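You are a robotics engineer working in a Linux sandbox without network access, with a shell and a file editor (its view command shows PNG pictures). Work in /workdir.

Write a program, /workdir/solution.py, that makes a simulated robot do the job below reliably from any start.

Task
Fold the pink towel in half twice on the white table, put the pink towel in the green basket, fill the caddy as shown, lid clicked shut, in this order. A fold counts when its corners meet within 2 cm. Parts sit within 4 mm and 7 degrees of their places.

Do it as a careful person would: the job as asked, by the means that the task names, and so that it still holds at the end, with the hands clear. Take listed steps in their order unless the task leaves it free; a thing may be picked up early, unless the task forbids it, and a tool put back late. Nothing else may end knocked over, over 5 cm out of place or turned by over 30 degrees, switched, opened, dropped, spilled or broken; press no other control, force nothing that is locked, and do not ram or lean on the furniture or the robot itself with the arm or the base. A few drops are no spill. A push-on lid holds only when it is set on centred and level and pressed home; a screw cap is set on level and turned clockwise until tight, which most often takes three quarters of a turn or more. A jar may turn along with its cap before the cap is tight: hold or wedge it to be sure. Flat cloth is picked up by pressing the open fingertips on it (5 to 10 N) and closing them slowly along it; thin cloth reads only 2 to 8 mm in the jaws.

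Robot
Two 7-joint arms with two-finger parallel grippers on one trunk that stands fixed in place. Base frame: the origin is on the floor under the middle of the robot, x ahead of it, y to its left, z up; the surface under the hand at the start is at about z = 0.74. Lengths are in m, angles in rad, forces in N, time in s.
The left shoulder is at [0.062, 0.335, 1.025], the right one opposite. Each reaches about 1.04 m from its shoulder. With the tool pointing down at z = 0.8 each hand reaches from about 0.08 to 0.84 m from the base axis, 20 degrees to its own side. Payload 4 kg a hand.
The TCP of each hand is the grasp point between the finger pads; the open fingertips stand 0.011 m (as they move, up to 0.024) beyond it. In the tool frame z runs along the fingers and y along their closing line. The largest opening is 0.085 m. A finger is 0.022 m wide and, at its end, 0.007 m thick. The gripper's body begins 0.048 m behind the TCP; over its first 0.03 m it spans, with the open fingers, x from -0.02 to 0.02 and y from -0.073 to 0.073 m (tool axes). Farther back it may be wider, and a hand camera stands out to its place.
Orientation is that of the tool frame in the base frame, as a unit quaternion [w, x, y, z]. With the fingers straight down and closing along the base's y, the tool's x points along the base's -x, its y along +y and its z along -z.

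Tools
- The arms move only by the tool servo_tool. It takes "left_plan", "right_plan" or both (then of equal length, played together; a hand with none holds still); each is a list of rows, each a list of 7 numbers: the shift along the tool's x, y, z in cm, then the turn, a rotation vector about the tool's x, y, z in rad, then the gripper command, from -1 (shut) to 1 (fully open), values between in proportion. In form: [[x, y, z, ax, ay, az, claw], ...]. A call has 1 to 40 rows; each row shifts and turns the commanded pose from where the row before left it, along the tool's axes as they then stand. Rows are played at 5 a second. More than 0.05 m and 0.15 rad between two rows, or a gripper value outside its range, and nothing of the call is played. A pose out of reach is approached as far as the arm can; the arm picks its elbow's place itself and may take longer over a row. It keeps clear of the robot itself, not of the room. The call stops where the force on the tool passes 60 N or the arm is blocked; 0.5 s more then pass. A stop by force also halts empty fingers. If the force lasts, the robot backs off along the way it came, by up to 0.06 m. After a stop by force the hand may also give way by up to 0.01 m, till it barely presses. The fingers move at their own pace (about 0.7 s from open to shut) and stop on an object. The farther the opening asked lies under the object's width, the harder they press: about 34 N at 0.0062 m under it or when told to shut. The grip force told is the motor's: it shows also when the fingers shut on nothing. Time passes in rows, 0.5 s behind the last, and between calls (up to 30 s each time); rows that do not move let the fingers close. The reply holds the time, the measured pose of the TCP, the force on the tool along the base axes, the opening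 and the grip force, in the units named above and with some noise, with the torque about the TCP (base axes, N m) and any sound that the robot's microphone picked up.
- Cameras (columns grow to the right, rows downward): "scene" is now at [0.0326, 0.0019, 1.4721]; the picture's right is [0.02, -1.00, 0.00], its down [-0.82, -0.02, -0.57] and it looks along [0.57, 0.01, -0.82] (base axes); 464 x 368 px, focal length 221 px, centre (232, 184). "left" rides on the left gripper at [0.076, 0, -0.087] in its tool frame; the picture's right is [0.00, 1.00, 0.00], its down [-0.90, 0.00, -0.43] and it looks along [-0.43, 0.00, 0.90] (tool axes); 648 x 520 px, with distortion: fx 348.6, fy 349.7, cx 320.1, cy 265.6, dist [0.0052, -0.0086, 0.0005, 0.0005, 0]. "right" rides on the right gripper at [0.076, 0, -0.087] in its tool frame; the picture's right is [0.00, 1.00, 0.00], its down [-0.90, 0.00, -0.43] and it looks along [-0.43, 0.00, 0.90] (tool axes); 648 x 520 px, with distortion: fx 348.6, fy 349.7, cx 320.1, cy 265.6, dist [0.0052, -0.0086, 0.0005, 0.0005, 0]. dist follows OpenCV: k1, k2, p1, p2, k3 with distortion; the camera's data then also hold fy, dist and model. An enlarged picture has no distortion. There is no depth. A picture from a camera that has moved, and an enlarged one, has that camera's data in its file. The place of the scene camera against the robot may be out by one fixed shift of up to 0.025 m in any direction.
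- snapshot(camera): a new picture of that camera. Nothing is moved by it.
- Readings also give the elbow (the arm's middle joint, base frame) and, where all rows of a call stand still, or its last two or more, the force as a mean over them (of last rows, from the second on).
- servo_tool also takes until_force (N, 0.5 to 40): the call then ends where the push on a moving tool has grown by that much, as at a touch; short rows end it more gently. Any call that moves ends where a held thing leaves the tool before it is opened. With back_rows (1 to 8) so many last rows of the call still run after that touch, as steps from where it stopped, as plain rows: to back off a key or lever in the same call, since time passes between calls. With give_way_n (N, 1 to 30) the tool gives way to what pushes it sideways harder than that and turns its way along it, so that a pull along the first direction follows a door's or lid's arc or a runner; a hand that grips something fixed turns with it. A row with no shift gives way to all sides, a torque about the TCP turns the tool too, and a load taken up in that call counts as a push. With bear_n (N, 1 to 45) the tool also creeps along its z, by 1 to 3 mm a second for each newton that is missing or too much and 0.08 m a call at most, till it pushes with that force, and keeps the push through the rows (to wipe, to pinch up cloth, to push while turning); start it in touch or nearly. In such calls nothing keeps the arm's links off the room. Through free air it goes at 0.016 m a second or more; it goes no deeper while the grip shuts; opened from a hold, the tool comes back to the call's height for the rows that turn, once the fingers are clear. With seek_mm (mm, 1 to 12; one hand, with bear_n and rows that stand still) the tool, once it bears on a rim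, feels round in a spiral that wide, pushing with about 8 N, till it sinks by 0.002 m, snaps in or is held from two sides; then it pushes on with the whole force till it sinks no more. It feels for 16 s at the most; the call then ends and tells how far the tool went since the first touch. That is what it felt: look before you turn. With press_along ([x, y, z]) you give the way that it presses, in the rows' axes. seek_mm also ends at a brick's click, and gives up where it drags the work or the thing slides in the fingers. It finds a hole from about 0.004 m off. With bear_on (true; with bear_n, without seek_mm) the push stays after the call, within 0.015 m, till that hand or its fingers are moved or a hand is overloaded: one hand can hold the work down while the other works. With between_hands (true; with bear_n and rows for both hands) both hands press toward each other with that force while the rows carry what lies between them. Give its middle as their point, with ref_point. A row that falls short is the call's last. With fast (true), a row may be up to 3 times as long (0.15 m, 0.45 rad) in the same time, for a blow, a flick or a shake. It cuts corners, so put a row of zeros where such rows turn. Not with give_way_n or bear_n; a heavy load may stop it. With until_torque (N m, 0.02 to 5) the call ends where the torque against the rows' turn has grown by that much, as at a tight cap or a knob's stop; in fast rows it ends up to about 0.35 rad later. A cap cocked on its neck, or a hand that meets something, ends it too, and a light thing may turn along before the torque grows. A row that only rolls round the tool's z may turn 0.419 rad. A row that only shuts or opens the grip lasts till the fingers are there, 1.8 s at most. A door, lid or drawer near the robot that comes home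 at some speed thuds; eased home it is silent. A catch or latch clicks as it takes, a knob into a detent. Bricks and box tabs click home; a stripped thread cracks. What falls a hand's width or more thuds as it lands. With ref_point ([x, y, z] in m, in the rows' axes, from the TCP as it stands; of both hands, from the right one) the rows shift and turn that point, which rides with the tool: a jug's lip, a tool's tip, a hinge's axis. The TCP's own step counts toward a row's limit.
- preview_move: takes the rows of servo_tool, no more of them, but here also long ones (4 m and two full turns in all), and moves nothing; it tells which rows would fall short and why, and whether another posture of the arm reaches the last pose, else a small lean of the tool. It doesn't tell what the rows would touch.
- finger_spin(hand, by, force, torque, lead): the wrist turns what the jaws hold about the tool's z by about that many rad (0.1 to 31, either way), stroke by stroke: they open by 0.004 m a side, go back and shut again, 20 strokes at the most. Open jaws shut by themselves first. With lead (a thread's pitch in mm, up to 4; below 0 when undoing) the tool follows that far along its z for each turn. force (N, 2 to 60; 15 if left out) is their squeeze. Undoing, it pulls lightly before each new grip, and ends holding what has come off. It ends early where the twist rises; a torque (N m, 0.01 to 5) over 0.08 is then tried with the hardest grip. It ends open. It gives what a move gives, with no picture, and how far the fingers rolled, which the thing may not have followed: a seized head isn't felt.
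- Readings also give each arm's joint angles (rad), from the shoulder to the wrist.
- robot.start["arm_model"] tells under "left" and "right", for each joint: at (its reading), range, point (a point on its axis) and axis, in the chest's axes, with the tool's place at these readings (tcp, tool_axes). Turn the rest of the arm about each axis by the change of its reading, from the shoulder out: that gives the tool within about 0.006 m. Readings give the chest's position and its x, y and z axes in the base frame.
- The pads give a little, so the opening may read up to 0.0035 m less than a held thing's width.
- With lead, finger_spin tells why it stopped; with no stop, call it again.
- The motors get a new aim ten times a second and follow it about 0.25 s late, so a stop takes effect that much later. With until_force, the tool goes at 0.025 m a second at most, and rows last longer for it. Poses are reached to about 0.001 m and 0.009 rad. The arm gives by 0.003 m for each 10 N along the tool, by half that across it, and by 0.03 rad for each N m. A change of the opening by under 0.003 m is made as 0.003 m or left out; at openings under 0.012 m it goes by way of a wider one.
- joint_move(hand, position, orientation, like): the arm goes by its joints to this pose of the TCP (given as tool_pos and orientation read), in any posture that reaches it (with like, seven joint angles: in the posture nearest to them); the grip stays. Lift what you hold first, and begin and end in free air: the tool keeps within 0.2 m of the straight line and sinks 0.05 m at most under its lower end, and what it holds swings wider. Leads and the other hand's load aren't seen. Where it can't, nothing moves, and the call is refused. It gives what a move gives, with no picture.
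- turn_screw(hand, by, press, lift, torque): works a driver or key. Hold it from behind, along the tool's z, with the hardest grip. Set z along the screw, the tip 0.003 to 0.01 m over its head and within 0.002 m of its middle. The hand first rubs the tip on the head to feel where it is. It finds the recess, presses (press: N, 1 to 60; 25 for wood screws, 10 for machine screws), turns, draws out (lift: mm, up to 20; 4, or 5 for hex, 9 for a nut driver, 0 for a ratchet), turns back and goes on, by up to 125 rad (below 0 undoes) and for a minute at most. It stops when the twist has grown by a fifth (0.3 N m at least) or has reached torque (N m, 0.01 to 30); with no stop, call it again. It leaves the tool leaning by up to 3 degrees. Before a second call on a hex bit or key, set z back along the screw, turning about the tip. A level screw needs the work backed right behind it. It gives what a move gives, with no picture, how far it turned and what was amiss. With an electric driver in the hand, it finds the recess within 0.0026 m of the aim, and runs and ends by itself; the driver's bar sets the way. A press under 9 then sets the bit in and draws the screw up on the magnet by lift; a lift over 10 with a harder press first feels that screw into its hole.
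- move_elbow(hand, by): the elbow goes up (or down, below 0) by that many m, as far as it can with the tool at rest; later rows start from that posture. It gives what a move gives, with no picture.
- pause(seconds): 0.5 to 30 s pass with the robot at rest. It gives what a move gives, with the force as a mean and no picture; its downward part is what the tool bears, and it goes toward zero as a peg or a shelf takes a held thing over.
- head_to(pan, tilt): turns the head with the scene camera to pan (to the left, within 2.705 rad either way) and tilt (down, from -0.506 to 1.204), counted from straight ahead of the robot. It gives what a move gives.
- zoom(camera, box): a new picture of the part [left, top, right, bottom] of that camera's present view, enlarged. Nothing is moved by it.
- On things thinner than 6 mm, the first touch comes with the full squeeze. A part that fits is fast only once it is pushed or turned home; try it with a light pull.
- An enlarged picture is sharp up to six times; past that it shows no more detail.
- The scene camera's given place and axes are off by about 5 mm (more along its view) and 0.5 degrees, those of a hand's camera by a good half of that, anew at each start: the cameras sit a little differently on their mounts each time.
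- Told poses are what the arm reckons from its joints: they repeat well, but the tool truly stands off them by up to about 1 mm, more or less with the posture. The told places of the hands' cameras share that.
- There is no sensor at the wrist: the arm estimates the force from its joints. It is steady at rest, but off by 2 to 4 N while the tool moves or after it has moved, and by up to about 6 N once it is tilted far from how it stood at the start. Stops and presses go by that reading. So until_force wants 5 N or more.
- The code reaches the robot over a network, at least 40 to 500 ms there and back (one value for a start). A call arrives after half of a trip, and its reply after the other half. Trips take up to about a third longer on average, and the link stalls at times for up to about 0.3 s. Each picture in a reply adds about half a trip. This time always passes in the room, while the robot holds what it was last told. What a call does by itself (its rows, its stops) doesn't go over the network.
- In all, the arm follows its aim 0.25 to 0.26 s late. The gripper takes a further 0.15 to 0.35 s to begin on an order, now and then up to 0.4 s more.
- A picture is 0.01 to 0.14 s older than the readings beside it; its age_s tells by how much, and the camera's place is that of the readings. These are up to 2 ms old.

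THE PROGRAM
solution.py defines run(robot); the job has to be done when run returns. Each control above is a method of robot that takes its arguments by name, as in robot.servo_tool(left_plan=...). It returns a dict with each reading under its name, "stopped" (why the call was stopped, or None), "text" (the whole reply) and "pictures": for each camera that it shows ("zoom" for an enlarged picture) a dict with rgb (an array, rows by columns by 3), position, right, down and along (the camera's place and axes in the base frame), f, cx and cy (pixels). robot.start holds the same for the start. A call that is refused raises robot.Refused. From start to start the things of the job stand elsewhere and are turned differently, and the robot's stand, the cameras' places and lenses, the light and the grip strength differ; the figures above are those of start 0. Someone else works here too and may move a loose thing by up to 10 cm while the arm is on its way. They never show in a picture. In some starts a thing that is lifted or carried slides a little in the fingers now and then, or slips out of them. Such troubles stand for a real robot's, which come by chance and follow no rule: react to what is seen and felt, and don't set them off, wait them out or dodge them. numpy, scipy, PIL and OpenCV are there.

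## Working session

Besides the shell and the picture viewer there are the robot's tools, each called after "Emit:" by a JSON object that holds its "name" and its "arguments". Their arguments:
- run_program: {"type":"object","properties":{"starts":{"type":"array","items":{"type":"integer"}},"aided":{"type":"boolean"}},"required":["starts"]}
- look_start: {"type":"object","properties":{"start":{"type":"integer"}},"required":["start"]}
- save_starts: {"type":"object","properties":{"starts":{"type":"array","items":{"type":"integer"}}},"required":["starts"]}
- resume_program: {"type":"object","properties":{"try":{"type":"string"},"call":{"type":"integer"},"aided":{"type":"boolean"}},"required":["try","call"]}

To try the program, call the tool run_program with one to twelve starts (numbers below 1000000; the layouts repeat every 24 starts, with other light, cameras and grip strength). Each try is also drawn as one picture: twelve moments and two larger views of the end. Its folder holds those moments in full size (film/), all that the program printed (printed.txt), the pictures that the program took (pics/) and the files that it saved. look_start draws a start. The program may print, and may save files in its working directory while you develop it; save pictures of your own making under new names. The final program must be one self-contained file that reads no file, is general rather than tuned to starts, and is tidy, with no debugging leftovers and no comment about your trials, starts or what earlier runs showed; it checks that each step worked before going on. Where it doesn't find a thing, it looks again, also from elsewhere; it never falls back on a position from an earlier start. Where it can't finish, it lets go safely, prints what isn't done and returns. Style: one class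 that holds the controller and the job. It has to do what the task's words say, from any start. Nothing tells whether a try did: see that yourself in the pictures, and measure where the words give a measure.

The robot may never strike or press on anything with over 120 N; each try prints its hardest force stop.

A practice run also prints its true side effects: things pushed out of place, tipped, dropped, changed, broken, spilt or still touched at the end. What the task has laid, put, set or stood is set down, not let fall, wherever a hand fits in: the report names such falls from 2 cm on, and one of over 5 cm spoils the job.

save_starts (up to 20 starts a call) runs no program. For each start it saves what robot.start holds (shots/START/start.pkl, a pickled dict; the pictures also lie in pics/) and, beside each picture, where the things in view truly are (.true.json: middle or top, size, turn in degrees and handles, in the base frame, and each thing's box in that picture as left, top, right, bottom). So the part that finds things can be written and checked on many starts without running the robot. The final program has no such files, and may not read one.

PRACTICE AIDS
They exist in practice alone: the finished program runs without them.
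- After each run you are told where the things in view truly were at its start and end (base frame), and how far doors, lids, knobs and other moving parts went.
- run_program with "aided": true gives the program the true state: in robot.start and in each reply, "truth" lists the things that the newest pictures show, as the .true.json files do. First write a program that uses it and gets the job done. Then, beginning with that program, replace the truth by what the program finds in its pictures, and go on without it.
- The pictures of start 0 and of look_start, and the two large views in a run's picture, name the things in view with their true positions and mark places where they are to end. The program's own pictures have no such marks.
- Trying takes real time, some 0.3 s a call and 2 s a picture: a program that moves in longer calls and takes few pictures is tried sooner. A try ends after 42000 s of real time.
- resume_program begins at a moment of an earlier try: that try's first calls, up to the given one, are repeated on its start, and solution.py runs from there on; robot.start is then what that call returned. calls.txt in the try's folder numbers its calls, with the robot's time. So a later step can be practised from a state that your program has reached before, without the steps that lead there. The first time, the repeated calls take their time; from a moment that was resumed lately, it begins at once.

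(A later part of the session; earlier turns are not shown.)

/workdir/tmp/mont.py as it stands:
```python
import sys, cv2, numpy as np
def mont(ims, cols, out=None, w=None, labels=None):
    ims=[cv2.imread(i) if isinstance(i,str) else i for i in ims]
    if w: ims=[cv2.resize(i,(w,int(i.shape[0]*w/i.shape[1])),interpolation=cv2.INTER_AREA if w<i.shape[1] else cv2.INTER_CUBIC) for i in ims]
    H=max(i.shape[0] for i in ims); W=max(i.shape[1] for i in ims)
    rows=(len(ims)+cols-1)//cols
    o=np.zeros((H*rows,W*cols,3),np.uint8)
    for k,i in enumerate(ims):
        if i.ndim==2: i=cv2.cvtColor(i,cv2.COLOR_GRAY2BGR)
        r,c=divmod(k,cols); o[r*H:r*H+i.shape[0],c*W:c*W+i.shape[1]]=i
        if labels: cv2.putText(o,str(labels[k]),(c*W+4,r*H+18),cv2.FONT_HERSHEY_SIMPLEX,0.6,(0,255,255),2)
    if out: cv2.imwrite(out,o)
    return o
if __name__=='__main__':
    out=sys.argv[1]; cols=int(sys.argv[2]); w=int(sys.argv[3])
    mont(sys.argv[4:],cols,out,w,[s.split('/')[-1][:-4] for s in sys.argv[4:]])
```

Emit:
{"name": "run_program", "arguments": {"starts": [91,115,139,163,187,211,235,259,1,9,18,20], "aided": true}}

```text
start 91: the program ran to its end; ended at 154 s after 67 calls; force stops 0; side effects: none; picture: runs/009_start91/film.png
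truly, at the start (base frame, m): pink towel middle [0.47, 0.057, 0.757], its own corners [[0.499, 0.067, 0.743], [0.405, 0.149, 0.744], [0.394, -0.081, 0.743], [0.578, -0.05, 0.752]], 44% lying open; white table top [0.73, -0.26, 0.74], turned -90.0 degrees; green basket top [0.451, 0.39, 0.744], turned -88.0 degrees; wash caddy middle [0.629, 0.035, 0.758], turned -96.0 degrees; blue soap dish middle [0.437, -0.232, 0.754], turned -103.0 degrees; yellow soap middle [0.412, -0.343, 0.757], turned -103.0 degrees; red tooth mug middle [0.645, -0.253, 0.788], turned -41.0 degrees; toothpaste tube middle [0.491, -0.387, 0.806], turned -52.0 degrees; wooden comb middle [0.557, -0.377, 0.819], turned -103.0 degrees; orange toothbrush middle [0.606, -0.403, 0.833], turned -103.0 degrees; soap dish lid middle [0.533, -0.273, 0.755], turned 32.0 degrees; grey toiletries tray middle [0.517, -0.307, 0.762], turned -103.0 degrees; green basket middle [0.451, 0.39, 0.76], turned -88.0 degrees; wash caddy leaflet middle [0.843, -0.02, 0.873], turned -83.0 degrees
truly, at the end (base frame, m): pink towel middle [0.421, 0.168, 0.761], its own corners [[0.379, 0.067, 0.743], [0.486, 0.069, 0.744], [0.443, 0.177, 0.795], [0.532, 0.167, 0.743]], 28% lying open; green basket top [0.451, 0.39, 0.744], turned -88.0 degrees; wash caddy middle [0.449, -0.636, 0.758], turned -97.0 degrees; blue soap dish middle [0.437, -0.232, 0.754], turned -103.0 degrees; yellow soap middle [0.412, -0.343, 0.757], turned -103.0 degrees; red tooth mug middle [0.645, -0.253, 0.788], turned -41.0 degrees; toothpaste tube middle [0.491, -0.387, 0.806], turned -52.0 degrees; soap dish lid middle [0.533, -0.273, 0.755], turned 32.0 degrees; green basket middle [0.451, 0.39, 0.76], turned -88.0 degrees; grey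 toiletries tray middle [0.517, -0.307, 0.762], turned -103.0 degrees

start 115: the program ran to its end; ended at 172 s after 68 calls; force stops 0; side effects: none; picture: runs/009_start115/film.png
truly, at the start (base frame, m): pink towel middle [0.47, 0.057, 0.757], its own corners [[0.499, 0.067, 0.743], [0.405, 0.148, 0.744], [0.394, -0.081, 0.743], [0.578, -0.05, 0.752]], 44% lying open; white table top [0.73, -0.26, 0.74], turned -90.0 degrees; green basket top [0.451, 0.39, 0.744], turned -89.0 degrees; wash caddy middle [0.629, 0.034, 0.758], turned -96.0 degrees; blue soap dish middle [0.436, -0.233, 0.754], turned -103.0 degrees; yellow soap middle [0.412, -0.343, 0.757], turned -103.0 degrees; red tooth mug middle [0.645, -0.253, 0.788], turned -41.0 degrees; toothpaste tube middle [0.491, -0.387, 0.806], turned -52.0 degrees; wooden comb middle [0.556, -0.377, 0.819], turned -103.0 degrees; orange toothbrush middle [0.606, -0.403, 0.833], turned -103.0 degrees; soap dish lid middle [0.533, -0.273, 0.755], turned 32.0 degrees; grey toiletries tray middle [0.517, -0.307, 0.762], turned -103.0 degrees; green basket middle [0.451, 0.39, 0.76], turned -89.0 degrees; wash caddy leaflet middle [0.843, -0.02, 0.873], turned -83.0 degrees
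truly, at the end (base frame, m): pink towel middle [0.458, 0.299, 0.768], its own corners [[0.506, 0.204, 0.746], [0.386, 0.173, 0.743], [0.39, 0.348, 0.747], [0.512, 0.365, 0.747]], 32% lying open; green basket top [0.458, 0.418, 0.744], turned -89.0 degrees; wash caddy middle [0.451, -0.638, 0.758], turned -96.0 degrees; blue soap dish middle [0.436, -0.233, 0.754], turned -103.0 degrees; yellow soap middle [0.412, -0.343, 0.757], turned -103.0 degrees; red tooth mug middle [0.645, -0.253, 0.788], turned -41.0 degrees; toothpaste tube middle [0.491, -0.387, 0.806], turned -52.0 degrees; wooden comb middle [0.556, -0.377, 0.819], turned -103.0 degrees; soap dish lid middle [0.533, -0.273, 0.755], turned 32.0 degrees; green basket middle [0.458, 0.418, 0.76], turned -89.0 degrees; grey toiletries tray middle [0.517, -0.307, 0.762], turned -103.0 degrees

start 139: the program ran to its end; ended at 182 s after 68 calls; force stops 0; side effects: none; picture: runs/009_start139/film.png
truly, at the start (base frame, m): pink towel middle [0.47, 0.057, 0.757], its own corners [[0.499, 0.067, 0.743], [0.405, 0.149, 0.744], [0.394, -0.081, 0.743], [0.578, -0.05, 0.752]], 44% lying open; white table top [0.73, -0.26, 0.74], turned -90.0 degrees; green basket top [0.451, 0.39, 0.744], turned -88.0 degrees; wash caddy middle [0.629, 0.035, 0.758], turned -96.0 degrees; blue soap dish middle [0.437, -0.232, 0.754], turned -103.0 degrees; yellow soap middle [0.412, -0.343, 0.757], turned -103.0 degrees; red tooth mug middle [0.645, -0.253, 0.788], turned -41.0 degrees; toothpaste tube middle [0.491, -0.387, 0.806], turned -52.0 degrees; wooden comb middle [0.557, -0.377, 0.819], turned -103.0 degrees; soap dish lid middle [0.533, -0.273, 0.755], turned 32.0 degrees; grey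 toiletries tray middle [0.517, -0.307, 0.762], turned -103.0 degrees; green basket middle [0.451, 0.39, 0.76], turned -88.0 degrees
truly, at the end (base frame, m): pink towel middle [0.411, 0.402, 0.763], its own corners [[0.423, 0.301, 0.766], [0.385, 0.354, 0.752], [0.54, 0.388, 0.747], [0.361, 0.407, 0.747]], 31% lying open; green basket top [0.447, 0.42, 0.744], turned -90.0 degrees; wash caddy middle [0.45, -0.636, 0.758], turned -97.0 degrees; blue soap dish middle [0.437, -0.232, 0.754], turned -103.0 degrees; yellow soap middle [0.412, -0.343, 0.757], turned -103.0 degrees; red tooth mug middle [0.645, -0.253, 0.788], turned -41.0 degrees; toothpaste tube middle [0.491, -0.387, 0.806], turned -52.0 degrees; wooden comb middle [0.557, -0.377, 0.819], turned -103.0 degrees; soap dish lid middle [0.533, -0.273, 0.755], turned 32.0 degrees; green basket middle [0.447, 0.42, 0.76], turned -90.0 degrees; grey toiletries tray middle [0.517, -0.307, 0.762], turned -103.0 degrees

start 163: the program ran to its end; ended at 134 s after 67 calls; force stops 0; side effects: none; picture: runs/009_start163/film.png
truly, at the start (base frame, m): pink towel middle [0.47, 0.057, 0.757], its own corners [[0.499, 0.067, 0.743], [0.405, 0.149, 0.744], [0.394, -0.081, 0.743], [0.578, -0.05, 0.752]], 44% lying open; white table top [0.73, -0.26, 0.74], turned -90.0 degrees; green basket top [0.451, 0.39, 0.744], turned -88.0 degrees; wash caddy middle [0.629, 0.035, 0.758], turned -96.0 degrees; blue soap dish middle [0.437, -0.232, 0.754], turned -103.0 degrees; yellow soap middle [0.412, -0.343, 0.757], turned -103.0 degrees; red tooth mug middle [0.645, -0.253, 0.788], turned -41.0 degrees; toothpaste tube middle [0.491, -0.387, 0.806], turned -52.0 degrees; wooden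 comb middle [0.557, -0.377, 0.819], turned -103.0 degrees; orange toothbrush middle [0.606, -0.403, 0.833], turned -103.0 degrees; soap dish lid middle [0.533, -0.273, 0.755], turned 32.0 degrees; grey toiletries tray middle [0.517, -0.307, 0.762], turned -103.0 degrees; green basket middle [0.451, 0.39, 0.76], turned -88.0 degrees; wash caddy leaflet middle [0.843, -0.02, 0.873], turned -83.0 degrees
truly, at the end (base frame, m): pink towel middle [0.409, -0.083, 0.756], its own corners [[0.442, -0.026, 0.743], [0.3, -0.096, 0.737], [0.321, -0.162, 0.789], [0.536, -0.092, 0.756]], 36% lying open; green basket top [0.451, 0.39, 0.744], turned -88.0 degrees; wash caddy middle [0.454, -0.636, 0.758], turned -96.0 degrees; blue soap dish middle [0.437, -0.232, 0.754], turned -103.0 degrees; yellow soap middle [0.412, -0.343, 0.757], turned -103.0 degrees; red tooth mug middle [0.645, -0.253, 0.788], turned -41.0 degrees; toothpaste tube middle [0.491, -0.387, 0.806], turned -52.0 degrees; soap dish lid middle [0.533, -0.273, 0.755], turned 32.0 degrees; green basket middle [0.451, 0.39, 0.76], turned -88.0 degrees; grey toiletries tray middle [0.517, -0.307, 0.762], turned -103.0 degrees

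start 187: the program ran to its end; ended at 135 s after 67 calls; force stops 0; side effects: none; picture: runs/009_start187/film.png
truly, at the start (base frame, m): pink towel middle [0.47, 0.057, 0.757], its own corners [[0.499, 0.067, 0.743], [0.405, 0.149, 0.744], [0.394, -0.081, 0.743], [0.578, -0.05, 0.752]], 44% lying open; white table top [0.73, -0.26, 0.74], turned -90.0 degrees; green basket top [0.451, 0.39, 0.744], turned -88.0 degrees; wash caddy middle [0.629, 0.035, 0.758], turned -96.0 degrees; blue soap dish middle [0.437, -0.232, 0.754], turned -103.0 degrees; yellow soap middle [0.412, -0.343, 0.757], turned -103.0 degrees; red tooth mug middle [0.645, -0.253, 0.788], turned -41.0 degrees; toothpaste tube middle [0.491, -0.387, 0.806], turned -52.0 degrees; wooden comb middle [0.557, -0.377, 0.819], turned -103.0 degrees; orange toothbrush middle [0.606, -0.403, 0.833], turned -103.0 degrees; soap dish lid middle [0.533, -0.273, 0.755], turned 32.0 degrees; grey toiletries tray middle [0.517, -0.307, 0.762], turned -103.0 degrees; green basket middle [0.451, 0.39, 0.76], turned -88.0 degrees
truly, at the end (base frame, m): pink towel middle [0.466, 0.367, 0.762], its own corners [[0.454, 0.304, 0.767], [0.547, 0.307, 0.747], [0.554, 0.273, 0.752], [0.38, 0.377, 0.798]], 28% lying open; green basket top [0.443, 0.412, 0.744], turned -89.0 degrees; wash caddy middle [0.451, -0.637, 0.758], turned -96.0 degrees; blue soap dish middle [0.437, -0.232, 0.754], turned -103.0 degrees; yellow soap middle [0.412, -0.343, 0.757], turned -103.0 degrees; red tooth mug middle [0.645, -0.253, 0.788], turned -41.0 degrees; toothpaste tube middle [0.491, -0.387, 0.806], turned -52.0 degrees; wooden comb middle [0.557, -0.377, 0.819], turned -103.0 degrees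; soap dish lid middle [0.533, -0.273, 0.755], turned 32.0 degrees; green basket middle [0.443, 0.412, 0.76], turned -89.0 degrees; grey toiletries tray middle [0.517, -0.307, 0.762], turned -103.0 degrees

start 211: the program ran to its end; ended at 162 s after 67 calls; force stops 1, the hardest at 63 N; side effects: towel basket was pushed out of place; towel basket is still touched; hand towel is still touched; picture: runs/009_start211/film.png
truly, at the start (base frame, m): pink towel middle [0.47, 0.057, 0.757], its own corners [[0.499, 0.067, 0.743], [0.405, 0.149, 0.744], [0.394, -0.081, 0.743], [0.578, -0.05, 0.752]], 44% lying open; white table top [0.73, -0.26, 0.74], turned -90.0 degrees; green basket top [0.451, 0.39, 0.744], turned -88.0 degrees; wash caddy middle [0.629, 0.035, 0.758], turned -96.0 degrees; blue soap dish middle [0.437, -0.232, 0.754], turned -103.0 degrees; yellow soap middle [0.412, -0.343, 0.757], turned -103.0 degrees; red tooth mug middle [0.645, -0.253, 0.788], turned -41.0 degrees; toothpaste tube middle [0.491, -0.387, 0.806], turned -52.0 degrees; wooden comb middle [0.557, -0.377, 0.819], turned -103.0 degrees; orange toothbrush middle [0.606, -0.403, 0.833], turned -103.0 degrees; soap dish lid middle [0.533, -0.273, 0.755], turned 32.0 degrees; grey toiletries tray middle [0.517, -0.307, 0.762], turned -103.0 degrees; green basket middle [0.451, 0.39, 0.76], turned -88.0 degrees; wash caddy leaflet middle [0.843, -0.02, 0.873], turned -83.0 degrees
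truly, at the end (base frame, m): pink towel middle [0.367, 0.3, 1.013], its own corners [[0.342, 0.241, 1.041], [0.399, 0.25, 0.845], [0.4, 0.285, 1.06], [0.3, 0.419, 1.01]], 19% lying open; green basket top [0.267, 0.382, 1.006], turned -24.0 degrees; wash caddy middle [0.454, -0.637, 0.758], turned -96.0 degrees; blue soap dish middle [0.437, -0.232, 0.754], turned -103.0 degrees; yellow soap middle [0.412, -0.343, 0.757], turned -103.0 degrees; red tooth mug middle [0.645, -0.253, 0.788], turned -41.0 degrees; toothpaste tube middle [0.491, -0.387, 0.806], turned -52.0 degrees; wooden comb middle [0.557, -0.377, 0.819], turned -103.0 degrees; soap dish lid middle [0.533, -0.273, 0.755], turned 32.0 degrees; green basket middle [0.265, 0.384, 1.022], turned -24.0 degrees; grey toiletries tray middle [0.517, -0.307, 0.762], turned -103.0 degrees

start 235: the program ran to its end; ended at 158 s after 67 calls; force stops 0; side effects: none; picture: runs/009_start235/film.png
truly, at the start (base frame, m): pink towel middle [0.47, 0.057, 0.757], its own corners [[0.499, 0.067, 0.743], [0.405, 0.149, 0.744], [0.394, -0.081, 0.743], [0.578, -0.05, 0.752]], 44% lying open; white table top [0.73, -0.26, 0.74], turned -90.0 degrees; green basket top [0.451, 0.39, 0.744], turned -88.0 degrees; wash caddy middle [0.629, 0.035, 0.758], turned -96.0 degrees; blue soap dish middle [0.437, -0.232, 0.754], turned -103.0 degrees; yellow soap middle [0.412, -0.343, 0.757], turned -103.0 degrees; red tooth mug middle [0.645, -0.253, 0.788], turned -41.0 degrees; toothpaste tube middle [0.491, -0.387, 0.806], turned -52.0 degrees; wooden comb middle [0.557, -0.377, 0.819], turned -103.0 degrees; orange toothbrush middle [0.606, -0.403, 0.833], turned -103.0 degrees; soap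 dish lid middle [0.533, -0.273, 0.755], turned 32.0 degrees; grey toiletries tray middle [0.517, -0.307, 0.762], turned -103.0 degrees; green basket middle [0.451, 0.39, 0.76], turned -88.0 degrees; wash caddy leaflet middle [0.843, -0.02, 0.873], turned -83.0 degrees
truly, at the end (base frame, m): pink towel middle [0.434, 0.415, 0.765], its own corners [[0.398, 0.401, 0.757], [0.357, 0.459, 0.772], [0.432, 0.362, 0.747], [0.437, 0.38, 0.757]], 23% lying open; green basket top [0.451, 0.39, 0.744], turned -88.0 degrees; wash caddy middle [0.45, -0.637, 0.758], turned -97.0 degrees; blue soap dish middle [0.437, -0.232, 0.754], turned -103.0 degrees; yellow soap middle [0.412, -0.343, 0.757], turned -103.0 degrees; red tooth mug middle [0.645, -0.253, 0.788], turned -41.0 degrees; toothpaste tube middle [0.491, -0.387, 0.806], turned -52.0 degrees; wooden comb middle [0.557, -0.377, 0.819], turned -103.0 degrees; soap dish lid middle [0.533, -0.273, 0.755], turned 32.0 degrees; green basket middle [0.451, 0.39, 0.76], turned -88.0 degrees; grey toiletries tray middle [0.517, -0.307, 0.762], turned -103.0 degrees

start 259: the program ran to its end; ended at 133 s after 66 calls; force stops 0; side effects: none; picture: runs/009_start259/film.png
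truly, at the start (base frame, m): pink towel middle [0.47, 0.057, 0.757], its own corners [[0.499, 0.067, 0.743], [0.405, 0.149, 0.744], [0.394, -0.081, 0.743], [0.578, -0.05, 0.752]], 44% lying open; white table top [0.73, -0.26, 0.74], turned -90.0 degrees; green basket top [0.451, 0.39, 0.744], turned -88.0 degrees; wash caddy middle [0.629, 0.035, 0.758], turned -96.0 degrees; blue soap dish middle [0.437, -0.232, 0.754], turned -103.0 degrees; yellow soap middle [0.412, -0.343, 0.757], turned -103.0 degrees; red tooth mug middle [0.645, -0.253, 0.788], turned -41.0 degrees; toothpaste tube middle [0.491, -0.387, 0.806], turned -52.0 degrees; wooden comb middle [0.557, -0.377, 0.819], turned -103.0 degrees; orange toothbrush middle [0.606, -0.403, 0.833], turned -103.0 degrees; soap dish lid middle [0.533, -0.273, 0.755], turned 32.0 degrees; green basket middle [0.451, 0.39, 0.76], turned -88.0 degrees; grey toiletries tray middle [0.517, -0.307, 0.762], turned -103.0 degrees; wash caddy leaflet middle [0.843, -0.02, 0.873], turned -83.0 degrees
truly, at the end (base frame, m): pink towel middle [0.463, 0.403, 0.761], its own corners [[0.39, 0.471, 0.747], [0.374, 0.289, 0.749], [0.426, 0.407, 0.747], [0.461, 0.338, 0.747]], 28% lying open; green basket top [0.451, 0.39, 0.744], turned -88.0 degrees; wash caddy middle [0.452, -0.638, 0.758], turned -96.0 degrees; blue soap dish middle [0.437, -0.232, 0.754], turned -103.0 degrees; yellow soap middle [0.412, -0.343, 0.757], turned -103.0 degrees; red tooth mug middle [0.645, -0.253, 0.788], turned -41.0 degrees; toothpaste tube middle [0.491, -0.387, 0.806], turned -52.0 degrees; wooden comb middle [0.557, -0.377, 0.819], turned -103.0 degrees; soap dish lid middle [0.533, -0.273, 0.755], turned 32.0 degrees; green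 basket middle [0.451, 0.39, 0.76], turned -88.0 degrees; grey toiletries tray middle [0.517, -0.307, 0.762], turned -103.0 degrees

start 1: the program ran to its end; ended at 146 s after 65 calls; force stops 0; side effects: none; picture: runs/009_start1/film.png
truly, at the start (base frame, m): pink towel middle [0.495, 0.018, 0.767], its own corners [[0.517, 0.057, 0.743], [0.428, 0.078, 0.743], [0.444, -0.128, 0.743], [0.584, 0.009, 0.8]], 38% lying open; white table top [0.73, -0.31, 0.74], turned -90.0 degrees; green basket top [0.479, 0.34, 0.744], turned -94.0 degrees; wash caddy middle [0.582, -0.064, 0.758], turned -56.0 degrees; blue soap dish middle [0.448, -0.282, 0.754], turned -103.0 degrees; yellow soap middle [0.423, -0.392, 0.757], turned -103.0 degrees; red tooth mug middle [0.645, -0.296, 0.788], turned 26.0 degrees; toothpaste tube middle [0.569, -0.382, 0.806], turned 164.0 degrees; wooden comb middle [0.568, -0.426, 0.819], turned -103.0 degrees; orange toothbrush middle [0.617, -0.453, 0.833], turned -103.0 degrees; soap dish lid middle [0.536, -0.302, 0.755], turned -103.0 degrees; grey toiletries tray middle [0.529, -0.356, 0.762], turned -103.0 degrees; green basket middle [0.479, 0.34, 0.76], turned -94.0 degrees
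truly, at the end (base frame, m): pink towel middle [0.423, 0.036, 0.746], its own corners [[0.34, -0.073, 0.763], [0.362, 0.163, 0.757], [0.35, 0.17, 0.743], [0.328, -0.088, 0.743]], 52% lying open; green basket top [0.502, 0.336, 0.744], turned -93.0 degrees; wash caddy middle [0.452, -0.687, 0.758], turned -56.0 degrees; blue soap dish middle [0.448, -0.282, 0.754], turned -103.0 degrees; yellow soap middle [0.423, -0.392, 0.757], turned -103.0 degrees; red tooth mug middle [0.645, -0.296, 0.788], turned 26.0 degrees; toothpaste tube middle [0.569, -0.382, 0.806], turned 164.0 degrees; wooden comb middle [0.568, -0.426, 0.819], turned -103.0 degrees; soap dish lid middle [0.536, -0.302, 0.755], turned -103.0 degrees; green basket middle [0.502, 0.336, 0.76], turned -93.0 degrees; grey toiletries tray middle [0.529, -0.356, 0.762], turned -103.0 degrees

start 9: the program ran to its end; ended at 148 s after 65 calls; force stops 0; side effects: none; picture: runs/009_start9/film.png
truly, at the start (base frame, m): pink towel middle [0.523, -0.013, 0.76], its own corners [[0.555, -0.006, 0.743], [0.455, 0.068, 0.746], [0.465, -0.153, 0.743], [0.629, -0.038, 0.806]], 37% lying open; white table top [0.78, -0.31, 0.74], turned -90.0 degrees; green basket top [0.505, 0.333, 0.744], turned -86.0 degrees; wash caddy middle [0.641, -0.076, 0.758], turned -145.0 degrees; blue soap dish middle [0.481, -0.28, 0.754], turned -103.0 degrees; yellow soap middle [0.456, -0.39, 0.757], turned -103.0 degrees; red tooth mug middle [0.676, -0.297, 0.788], turned -130.0 degrees; toothpaste tube middle [0.674, -0.391, 0.806], turned -39.0 degrees; wooden comb middle [0.6, -0.425, 0.819], turned -103.0 degrees; orange toothbrush middle [0.649, -0.452, 0.833], turned -103.0 degrees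; soap dish lid middle [0.578, -0.294, 0.755], turned 168.0 degrees; grey toiletries tray middle [0.561, -0.355, 0.762], turned -103.0 degrees; green basket middle [0.505, 0.333, 0.76], turned -86.0 degrees
truly, at the end (base frame, m): pink towel middle [0.488, 0.013, 0.746], its own corners [[0.415, -0.106, 0.76], [0.413, 0.134, 0.756], [0.407, 0.143, 0.743], [0.403, -0.112, 0.743]], 53% lying open; white table top [0.78, -0.31, 0.74], turned -90.0 degrees; green basket top [0.515, 0.326, 0.744], turned -85.0 degrees; wash caddy middle [0.449, -0.684, 0.758], turned -145.0 degrees; blue soap dish middle [0.481, -0.28, 0.754], turned -103.0 degrees; yellow soap middle [0.456, -0.39, 0.757], turned -103.0 degrees; red tooth mug middle [0.676, -0.297, 0.788], turned -130.0 degrees; toothpaste tube middle [0.674, -0.391, 0.806], turned -39.0 degrees; orange toothbrush middle [0.649, -0.452, 0.833], turned -103.0 degrees; soap dish lid middle [0.578, -0.294, 0.755], turned 168.0 degrees; green basket middle [0.515, 0.326, 0.76], turned -85.0 degrees; grey toiletries tray middle [0.561, -0.355, 0.762], turned -103.0 degrees

start 18: the program crashed; ended at 16 s after 3 calls; force stops 0; side effects: none; picture: runs/009_start18/film.png
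truly, at the start (base frame, m): pink towel middle [0.543, 0.298, 0.765], its own corners [[0.577, 0.303, 0.743], [0.478, 0.378, 0.746], [0.502, 0.167, 0.743], [0.661, 0.222, 0.787]], 36% lying open; white table top [0.78, -0.01, 0.74], turned -90.0 degrees; green basket top [0.526, 0.603, 0.744], turned -88.0 degrees; wash caddy middle [0.624, 0.263, 0.758], turned -139.0 degrees; blue soap dish middle [0.459, 0.071, 0.754], turned -90.0 degrees; yellow soap middle [0.459, -0.042, 0.757], turned -90.0 degrees; red tooth mug middle [0.675, 0.056, 0.788], turned 46.0 degrees; toothpaste tube middle [0.522, -0.077, 0.806], turned 20.0 degrees; wooden comb middle [0.607, -0.044, 0.819], turned -90.0 degrees; orange toothbrush middle [0.661, -0.059, 0.833], turned -90.0 degrees; soap dish lid middle [0.549, 0.071, 0.755], turned -90.0 degrees; green basket middle [0.526, 0.603, 0.76], turned -88.0 degrees; grey toiletries tray middle [0.554, 0.016, 0.762], turned -90.0 degrees
truly, at the end (base frame, m): pink towel middle [0.543, 0.298, 0.765], its own corners [[0.577, 0.303, 0.743], [0.478, 0.378, 0.746], [0.502, 0.167, 0.743], [0.661, 0.222, 0.787]], 36% lying open; white table top [0.78, -0.01, 0.74], turned -90.0 degrees; green basket top [0.526, 0.603, 0.744], turned -88.0 degrees; wash caddy middle [0.624, 0.263, 0.758], turned -139.0 degrees; blue soap dish middle [0.459, 0.071, 0.754], turned -90.0 degrees; yellow soap middle [0.459, -0.042, 0.757], turned -90.0 degrees; red tooth mug middle [0.675, 0.056, 0.788], turned 46.0 degrees; toothpaste tube middle [0.522, -0.077, 0.806], turned 20.0 degrees; wooden comb middle [0.607, -0.044, 0.819], turned -90.0 degrees; orange toothbrush middle [0.661, -0.059, 0.833], turned -90.0 degrees; soap dish lid middle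 [0.549, 0.071, 0.755], turned -90.0 degrees; grey toiletries tray middle [0.554, 0.016, 0.762], turned -90.0 degrees
Traceback (most recent call last):
  File "solution.py", line 318, in run
    s=C(robot); N=int(os.getcwd().split('start')[-1]); s.setup(); xe,ym=s.xe,s.ym
                                                       ~~~~~~~^^
  File "solution.py", line 222, in setup
    s.swing('left',np.array([0.38,0.25,1.08]),tool_axes(0)); s.swing('right',np.array([0.4,-0.3,1.08]),tool_axes(0)); s.geo()
                                                                                                                      ~~~~~^^
  File "solution.py", line 225, in geo
    s.tr=np.array(s.T('grey toiletries tray')['centre']); s.bk=np.array(s.T('green basket')['centre'])
                                                                        ~~~~~~~~~~~~~~~~~~~^^^^^^^^^^
TypeError: 'NoneType' object is not subscriptable

start 20: the program ran to its end; ended at 146 s after 65 calls; force stops 0; side effects: none; picture: runs/009_start20/film.png
truly, at the start (base frame, m): pink towel middle [0.47, 0.005, 0.76], its own corners [[0.494, 0.112, 0.743], [0.397, 0.062, 0.743], [0.414, -0.121, 0.743], [0.58, -0.093, 0.779]], 40% lying open; white table top [0.73, -0.31, 0.74], turned -90.0 degrees; green basket top [0.462, 0.342, 0.744], turned -91.0 degrees; wash caddy middle [0.582, 0.01, 0.758], turned 114.0 degrees; blue soap dish middle [0.426, -0.259, 0.754], turned -88.0 degrees; yellow soap middle [0.43, -0.372, 0.757], turned -88.0 degrees; red tooth mug middle [0.608, -0.283, 0.788], turned -92.0 degrees; toothpaste tube middle [0.51, -0.371, 0.806], turned -88.0 degrees; wooden comb middle [0.579, -0.368, 0.819], turned -88.0 degrees; orange toothbrush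 middle [0.633, -0.382, 0.833], turned -88.0 degrees; soap dish lid middle [0.516, -0.256, 0.755], turned -88.0 degrees; grey toiletries tray middle [0.523, -0.31, 0.762], turned -88.0 degrees; green basket middle [0.462, 0.342, 0.76], turned -91.0 degrees
truly, at the end (base frame, m): pink towel middle [0.419, 0.046, 0.746], its own corners [[0.335, -0.067, 0.762], [0.358, 0.172, 0.755], [0.342, 0.177, 0.743], [0.332, -0.078, 0.749]], 52% lying open; white table top [0.73, -0.31, 0.74], turned -90.0 degrees; green basket top [0.463, 0.341, 0.744], turned -91.0 degrees; wash caddy middle [0.449, -0.64, 0.758], turned 114.0 degrees; blue soap dish middle [0.426, -0.259, 0.754], turned -88.0 degrees; yellow soap middle [0.43, -0.372, 0.757], turned -88.0 degrees; red tooth mug middle [0.608, -0.283, 0.788], turned -92.0 degrees; toothpaste tube middle [0.51, -0.371, 0.806], turned -88.0 degrees; orange toothbrush middle [0.633, -0.382, 0.833], turned -88.0 degrees; soap dish lid middle [0.516, -0.256, 0.755], turned -88.0 degrees; green basket middle [0.463, 0.341, 0.76], turned -91.0 degrees; grey toiletries tray middle [0.523, -0.31, 0.762], turned -88.0 degrees
```

```bash
cd /workdir
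for s in 91 115 139 163 187 211 235 259 1 9 20; do echo == $s; grep -h "ERR\|closed\|span\|  > " runs/009_start$s/log.txt | sed 's/elb.*//' | cut -c1-170 | grep -v "caddy" | awk '{printf "%s\n",$0}' | head -14; done | sed 's/\[0\.[0-9]*, -\?0\.[0-9]*, 0\.[0-9]*\] F//' | cut -c1-150 | head -130
```

```text
== 91
[20 63s r266] closed l  [1.2, -0.5, 3.2] gap 0.0044 24.9 
[20 63s r266] closed r  [-1.6, 0.8, 3.7] gap 0.0036 4.6 
[24 69s r350]   > servo_tool ["stopped in row 6 (right hand): the force on the tool changed by as much as was asked; the commanded pose now lies on th
[24 69s r350] span 0.21290011742598924
[39 96s r535] ERR1 [0.149 0.087 0.021] [ 0.061 -0.068  0.   ]
[41 104s r552]   > servo_tool ['right hand out of reach, approached as far as the arm can: row 14 (row 14: the arm would meet the other arm; short by 
[44 116s r669] closed r  [-0.7, 1.2, 4.7] gap 0.0044 7.2 
[44 116s r669] closed l  [1.6, 1.0, 0.8] gap 0.0 20.1 
[50 130s r767]   > servo_tool ['the left upper arm leant on something, up to 21 N', 'stops so far: 1', 'stopped in row 16 (left hand): the arm was blo
[52 133s r773]   > servo_tool ['the left upper arm leant on something, up to 12 N', 'stops so far: 1']
[54 136s r782]   > servo_tool ['the left upper arm leant on something, up to 20 N', 'stops so far: 1']
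[54 136s r782] ERR2 0.12408061895396884
[55 138s r786]   > servo_tool ['the left upper arm leant on something, up to 13 N', 'stops so far: 1']
[56 140s r789]   > servo_tool ['stops so far: 1']
== 115
[20 70s r242] closed l  [-0.1, -0.2, 4.3] gap 0.0023 25.8 
[20 70s r242] closed r  [-0.7, -0.6, 2.9] gap 0.0 2.1 
[25 86s r381] span 0.24013806445459665
[40 112s r572] ERR1 [ 0.006  0.095 -0.025] [-0.022  0.019  0.022]
[45 127s r681] closed r  [-0.5, 1.3, 6.1] gap 0.0088 18.2 
[45 127s r681] closed l  [-0.3, -0.2, 1.0] gap 0.0 22.8 
[55 149s r819] ERR2 0.23530618351416097
[59 159s r915] closed l  [1.8, -0.4, 9.6] gap 0.0167 26.9 
[63 165s r1016]   > servo_tool ['stops so far: 1', 'stopped in row 7 (left hand): the arm was blocked; the commanded pose is now the measured one']
[64 166s r1034]   > servo_tool ['stops so far: 1']
[65 168s r1046]   > servo_tool ['stops so far: 1']
[67 171s r1054]   > servo_tool ['stops so far: 1']
[68 171s r1056] ERR3 [[0.506, 0.204, 0.746], [0.386, 0.173, 0.743], [0.39, 0.348, 0.747], [0.512, 0.365, 0.747]] 0.2296867431960321
== 139
[20 70s r263] closed l  [-1.0, 0.7, 3.1] gap 0.0044 27.6 
[20 70s r263] closed r  [0.2, 0.9, 3.6] gap 0.0029 28.4 
[23 75s r316]   > servo_tool ['stopped in row 12 (right hand): the held thing left the tool; the commanded pose is now the measured one']
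[24 77s r338] span 0.24145314245211227
[40 113s r608] ERR1 [ 0.021 -0.005  0.031] [0.253 0.112 0.011]
[45 135s r746] closed r  [-0.6, 0.4, 1.9] gap 0.0044 27.5 
[45 135s r746] closed l  [-2.8, -1.0, 1.4] gap 0.0029 27.6 
[55 157s r899] ERR2 0.25248564315620015
[59 167s r960] closed l  [-1.7, 3.4, 12.0] gap 0.0072 21.0 
[68 182s r1081] ERR3 [[0.423, 0.301, 0.766], [0.385, 0.354, 0.752], [0.54, 0.388, 0.747], [0.361, 0.407, 0.747]] 0.18000555546982436
== 163
[20 64s r232] closed l  [-2.4, 2.1, 2.0] gap 0.0032 22.7 
[20 64s r232] closed r  [-0.1, 1.2, 2.1] gap 0.004 23.0 
[24 71s r316]   > servo_tool ["stopped in row 7 (left hand): the force on the tool changed by as much as was asked; the commanded pose now lies on the
[24 71s r316] span 0.23292415074440007
[39 95s r475] ERR1 [ 0.094 -0.066  0.013] [ 0.021 -0.066  0.052]
[40 99s r482]   > servo_tool ['left hand out of reach, approached as far as the arm can: row 13 (row 13: the arm would meet the other arm; short by 0.
[41 99s r485]   > servo_tool ['right hand out of reach, approached as far as the arm can: row 1 (row 1: the arm would meet the other arm; short by 0.0
[42 100s r487]   > servo_tool ['left hand out of reach, approached as far as the arm can: row 1 (row 1: the arm would meet the other arm; short by 0.0
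[43 102s r491]   > servo_tool ['right hand out of reach, approached as far as the arm can: row 1 (row 1: the arm would meet the other arm; short by 0.
[44 105s r498]   > servo_tool ['stops so far: 1']
[44 105s r498] closed r [0.3579, -0.2358, 1.052] F [-1.0, 0.6, 0.0] gap 0.0 18.7 
[44 105s r498] closed l  [-2.6, 1.4, -0.6] gap 0.0 19.2 
[46 106s r502]   > servo_tool ['left hand out of reach, approached as far as the arm can: row 1 (row 1: the arm would meet the other arm; short by 0.0
[48 108s r506]   > servo_tool ['stops so far: 2']
== 187
[20 60s r222] closed l  [-0.2, 0.3, 2.0] gap 0.0047 14.2 
[20 60s r222] closed r  [0.6, -0.5, 1.7] gap 0.0027 2.6 
[24 65s r279]   > servo_tool ["stopped in row 4 (right hand): the force on the tool changed by as much as was asked; the commanded pose now lies on th
[24 65s r279] span 0.19181068791910424
[39 86s r435] ERR1 [0.121 0.005 0.023] [ 0.11  -0.055  0.   ]
[44 99s r518] closed r  [0.8, -0.4, 4.5] gap 0.009 12.3 
[44 99s r518] closed l  [0.1, 0.2, -0.8] gap 0.0 16.5 
[54 114s r623] ERR2 0.16529670293142568
[58 123s r706] closed l  [-0.9, -0.9, 9.2] gap 0.0086 21.1 
[67 135s r851] ERR3 [[0.454, 0.304, 0.767], [0.547, 0.307, 0.747], [0.554, 0.273, 0.752], [0.38, 0.377, 0.798]] 0.20786534102634815
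== 211
[20 69s r278] closed l  [-1.0, -1.3, 1.3] gap 0.0032 11.3 
[20 69s r278] closed r  [-0.5, 0.6, 2.9] gap 0.0012 0.5 
[23 71s r313]   > servo_tool ['stopped in row 3 (right hand): the held thing left the tool; the commanded pose is now the measured one']
[24 74s r334] span 0.24074021267748355
[30 92s r514]   > servo_tool ['stops so far: 1, the hardest at 63 N', 'stopped in row 17 (left hand): the force on the tool passed its limit at 63 N (
[33 96s r551]   > servo_tool ['stops so far: 1, the hardest at 63 N']
[34 98s r555]   > servo_tool ['stops so far: 1, the hardest at 63 N']
[36 103s r569]   > servo_tool ['stops so far: 1, the hardest at 63 N']
[38 107s r577]   > servo_tool ['stops so far: 1, the hardest at 63 N']
[40 111s r586]   > servo_tool ['stops so far: 1, the hardest at 63 N']
[40 111s r586] ERR1 [ 0.012  0.113 -0.016] [0.044 0.027 0.015]
[41 115s r597]   > servo_tool ['stops so far: 1, the hardest at 63 N']
[42 118s r608]   > servo_tool ['stops so far: 1, the hardest at 63 N']
[43 119s r626]   > servo_tool ['stops so far: 1, the hardest at 63 N']
== 235
[20 70s r326] closed l  [1.6, 2.5, 1.4] gap 0.0064 3.7 
[20 70s r326] closed r  [0.4, 0.4, 2.1] gap 0.0029 32.5 
[25 83s r506]   > servo_tool ["stopped in row 7 (left hand): the force on the tool changed by as much as was asked; the commanded pose now lies on the
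[25 83s r506] span 0.20740024107989846
[40 108s r683] ERR1 [ 0.017 -0.024  0.015] [-0.005  0.059  0.007]
[44 118s r756] closed r  [-0.1, -0.3, 3.9] gap 0.0048 33.3 
[54 134s r860] ERR2 0.12169634341261039
[58 143s r935] closed l  [1.1, -0.3, 8.4] gap 0.004 33.1 
[67 157s r1063] ERR3 [[0.398, 0.401, 0.757], [0.357, 0.459, 0.772], [0.432, 0.362, 0.747], [0.437, 0.38, 0.757]] 0.12513592609638532
== 259
[20 55s r198] closed l  [-0.2, -0.8, 2.3] gap 0.0027 26.3 
[20 55s r198] closed r  [-0.2, 0.4, 3.0] gap 0.0035 36.8 
[24 61s r271]   > servo_tool ["stopped in row 7 (right hand): the force on the tool changed by as much as was asked; the commanded pose now lies on th
[24 61s r271] span 0.2313017293493501
[39 82s r418] ERR1 [ 0.001 -0.007  0.008] [-0.027  0.008  0.003]
[43 94s r531] closed r  [0.1, -0.5, 3.6] gap 0.0043 36.9 
[53 109s r626] ERR2 0.20049937655763422
[57 118s r702] closed l  [1.0, -1.7, 6.5] gap 0.0073 33.6 
[66 132s r859] ERR3 [[0.39, 0.471, 0.747], [0.374, 0.289, 0.749], [0.426, 0.407, 0.747], [0.461, 0.338, 0.747]] 0.18271288952889994
== 1
[9 30s r102] closed l  [1.5, 0.7, 3.1] gap 0.0024 35.8 
[31 80s r533] closed r  [0.3, 0.0, 0.8] gap 0.0041 36.2 
[34 86s r622]   > servo_tool ["stopped in row 9 (left hand): the force on the tool changed by as much as was asked; the commanded pose now lies on the
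[34 86s r622] span 0.41750073053828296
[39 94s r729]   > servo_tool ['stopped in row 3 (left hand): the held thing left the tool; the commanded pose is now the measured one']
[48 119s r867] closed l  [1.4, 1.3, 3.7] gap 0.0032 35.9 
[48 119s r867] closed r  [0.9, 1.8, 2.3] gap 0.0032 10.9 
[50 124s r926] span 0.24020351787598784
[65 146s r1065] ERR1 [-0.012 -0.015 -0.02 ] [-0.012  0.007 -0.014]
== 9
[9 33s r146] closed l  [-0.8, -0.1, 2.3] gap 0.0041 8.3 
[31 81s r581] closed r  [0.9, -2.9, 11.7] gap 0.0044 27.5 
[34 87s r663]   > servo_tool ["stopped in row 8 (left hand): the force on the tool changed by as much as was asked; the commanded pose now lies on the
[34 87s r663] span 0.4167675971089883
[48 121s r894] closed l  [1.7, -0.3, 2.1] gap 0.0036 28.1 
[48 121s r894] closed r  [0.9, 0.7, 5.7] gap 0.0027 25.1 
[50 126s r948]   > servo_tool ["stopped in row 3 (right hand): the force on the tool changed by as much as was asked; the commanded pose now lies on t
[50 126s r948] span 0.2261145285027037
[65 148s r1089] ERR1 [-0.012 -0.006 -0.017] [-0.006  0.009 -0.013]
== 20
[9 28s r109] closed l  [-1.9, 2.4, 3.9] gap 0.0035 27.7 
[31 82s r619] closed r  [-0.4, 0.4, 1.3] gap 0.0066 3.6 
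[34 87s r675] span 0.4160001201922904
[48 120s r912] closed l  [2.3, -0.8, 3.2] gap 0.0032 27.6 
[48 120s r912] closed r  [-1.6, 1.4, 5.5] gap 0.0084 3.3 
[50 125s r963] span 0.2410353915921892
[65 146s r1094] ERR1 [-0.003 -0.011 -0.013] [-0.016  0.005 -0.012]
```

```bash
cd /workdir && python3 tmp/mont.py tmp/a.png 7 270 $(for s in 1 9 20; do for t in kite tip diag diaglaid diagflat hang laid laidL foldL held relL fold1 o1 o0; do ls runs/009_start$s/my/*_$t.png | head -1; done; done)
```

```text
(no output)
```

View /workdir/tmp/a.png

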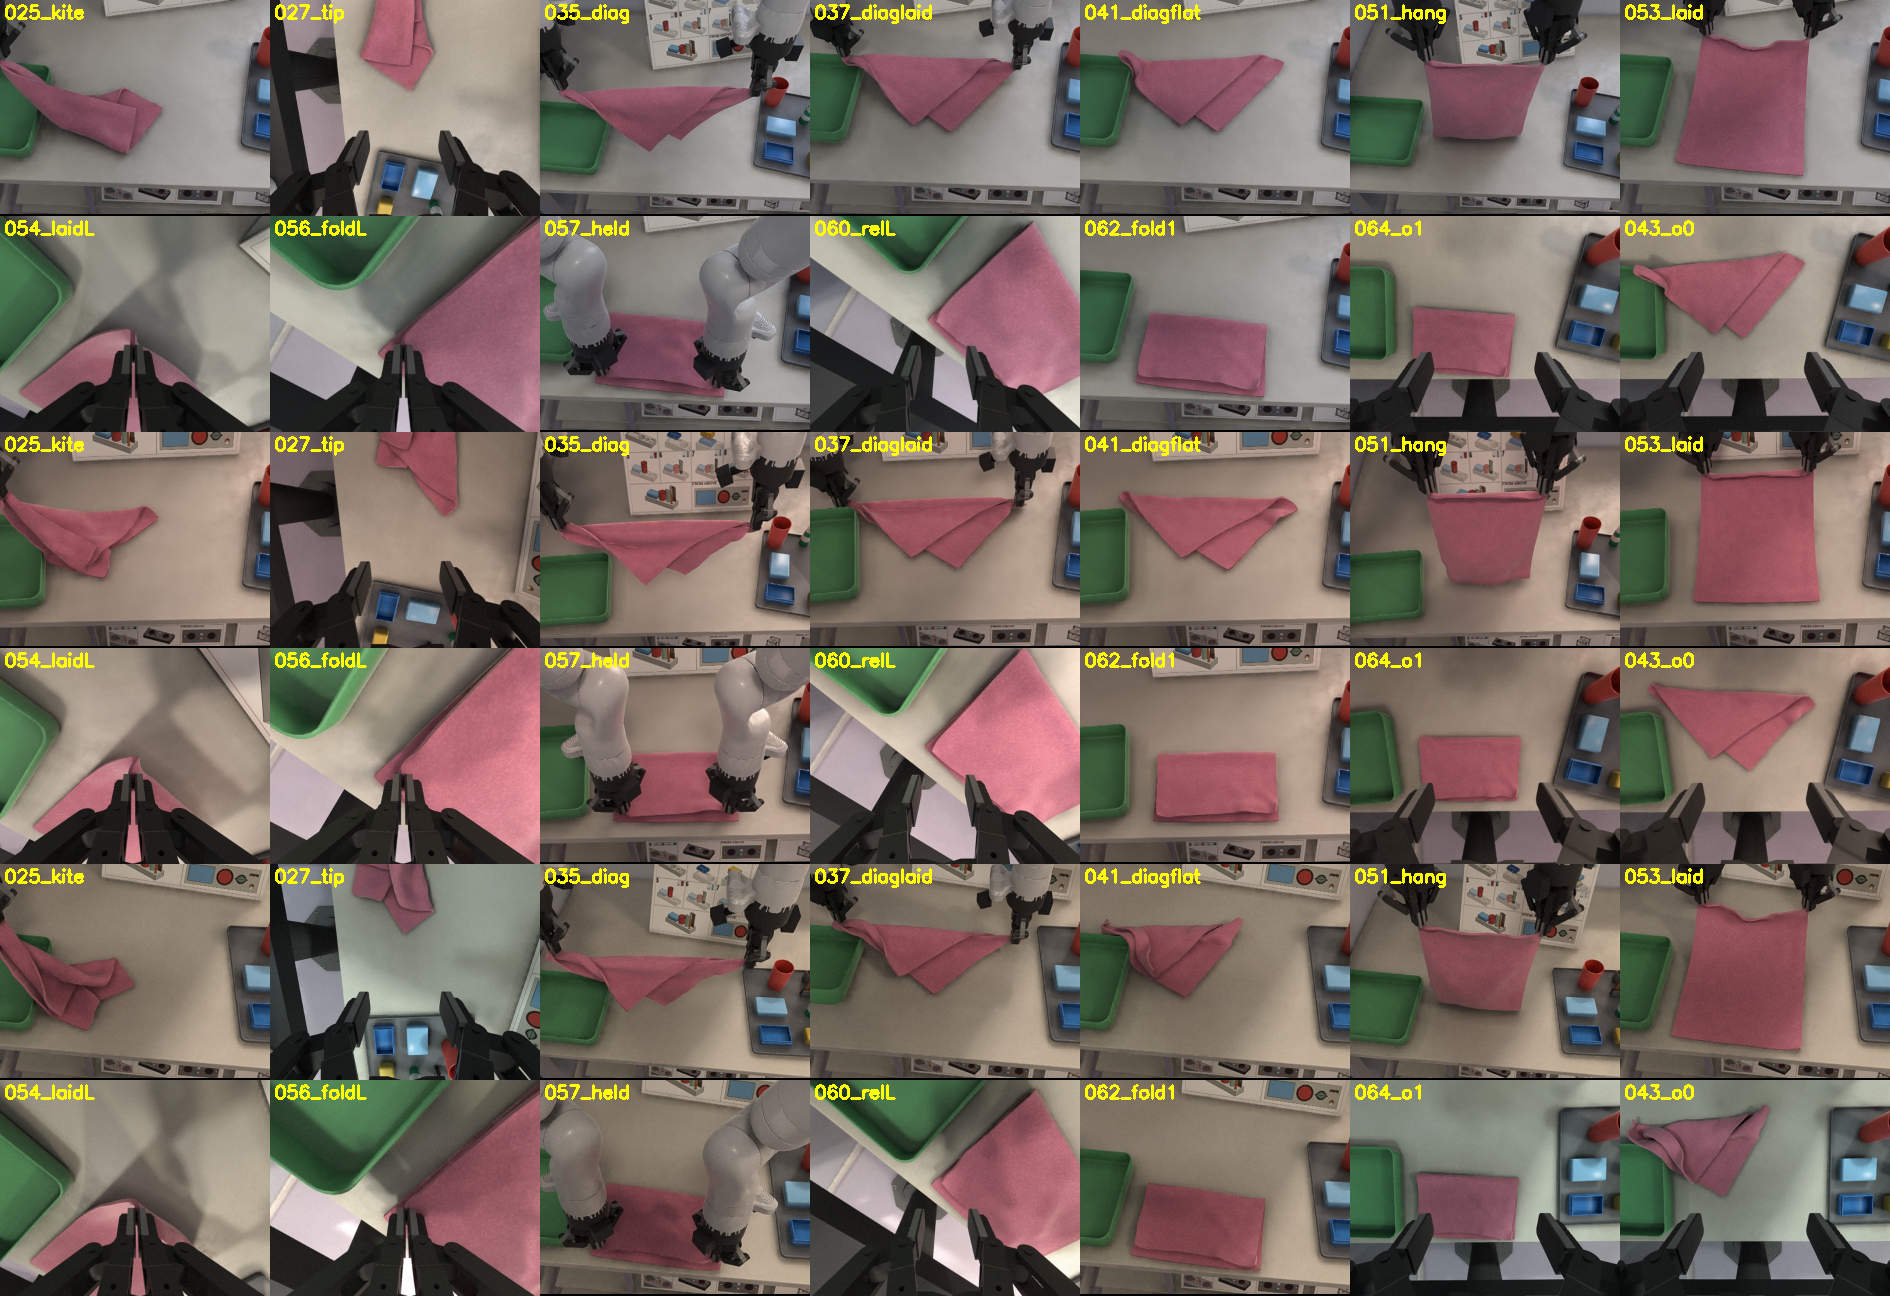

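```bash
cd /workdir && python3 tmp/mont.py tmp/a.png 8 240 $(for s in 91 115 139 163 187 211 235 259; do for t in start pinL pinR hang laid fold1 held2 fold2; do ls runs/009_start$s/my/*_$t.png | head -1; done; done); python3 tmp/mont.py tmp/b.png 3 640 runs/009_start{1,9,20}/my/*o1.png runs/009_start{1,9,20}/my/*relL.png
```

```text
(no output)
```

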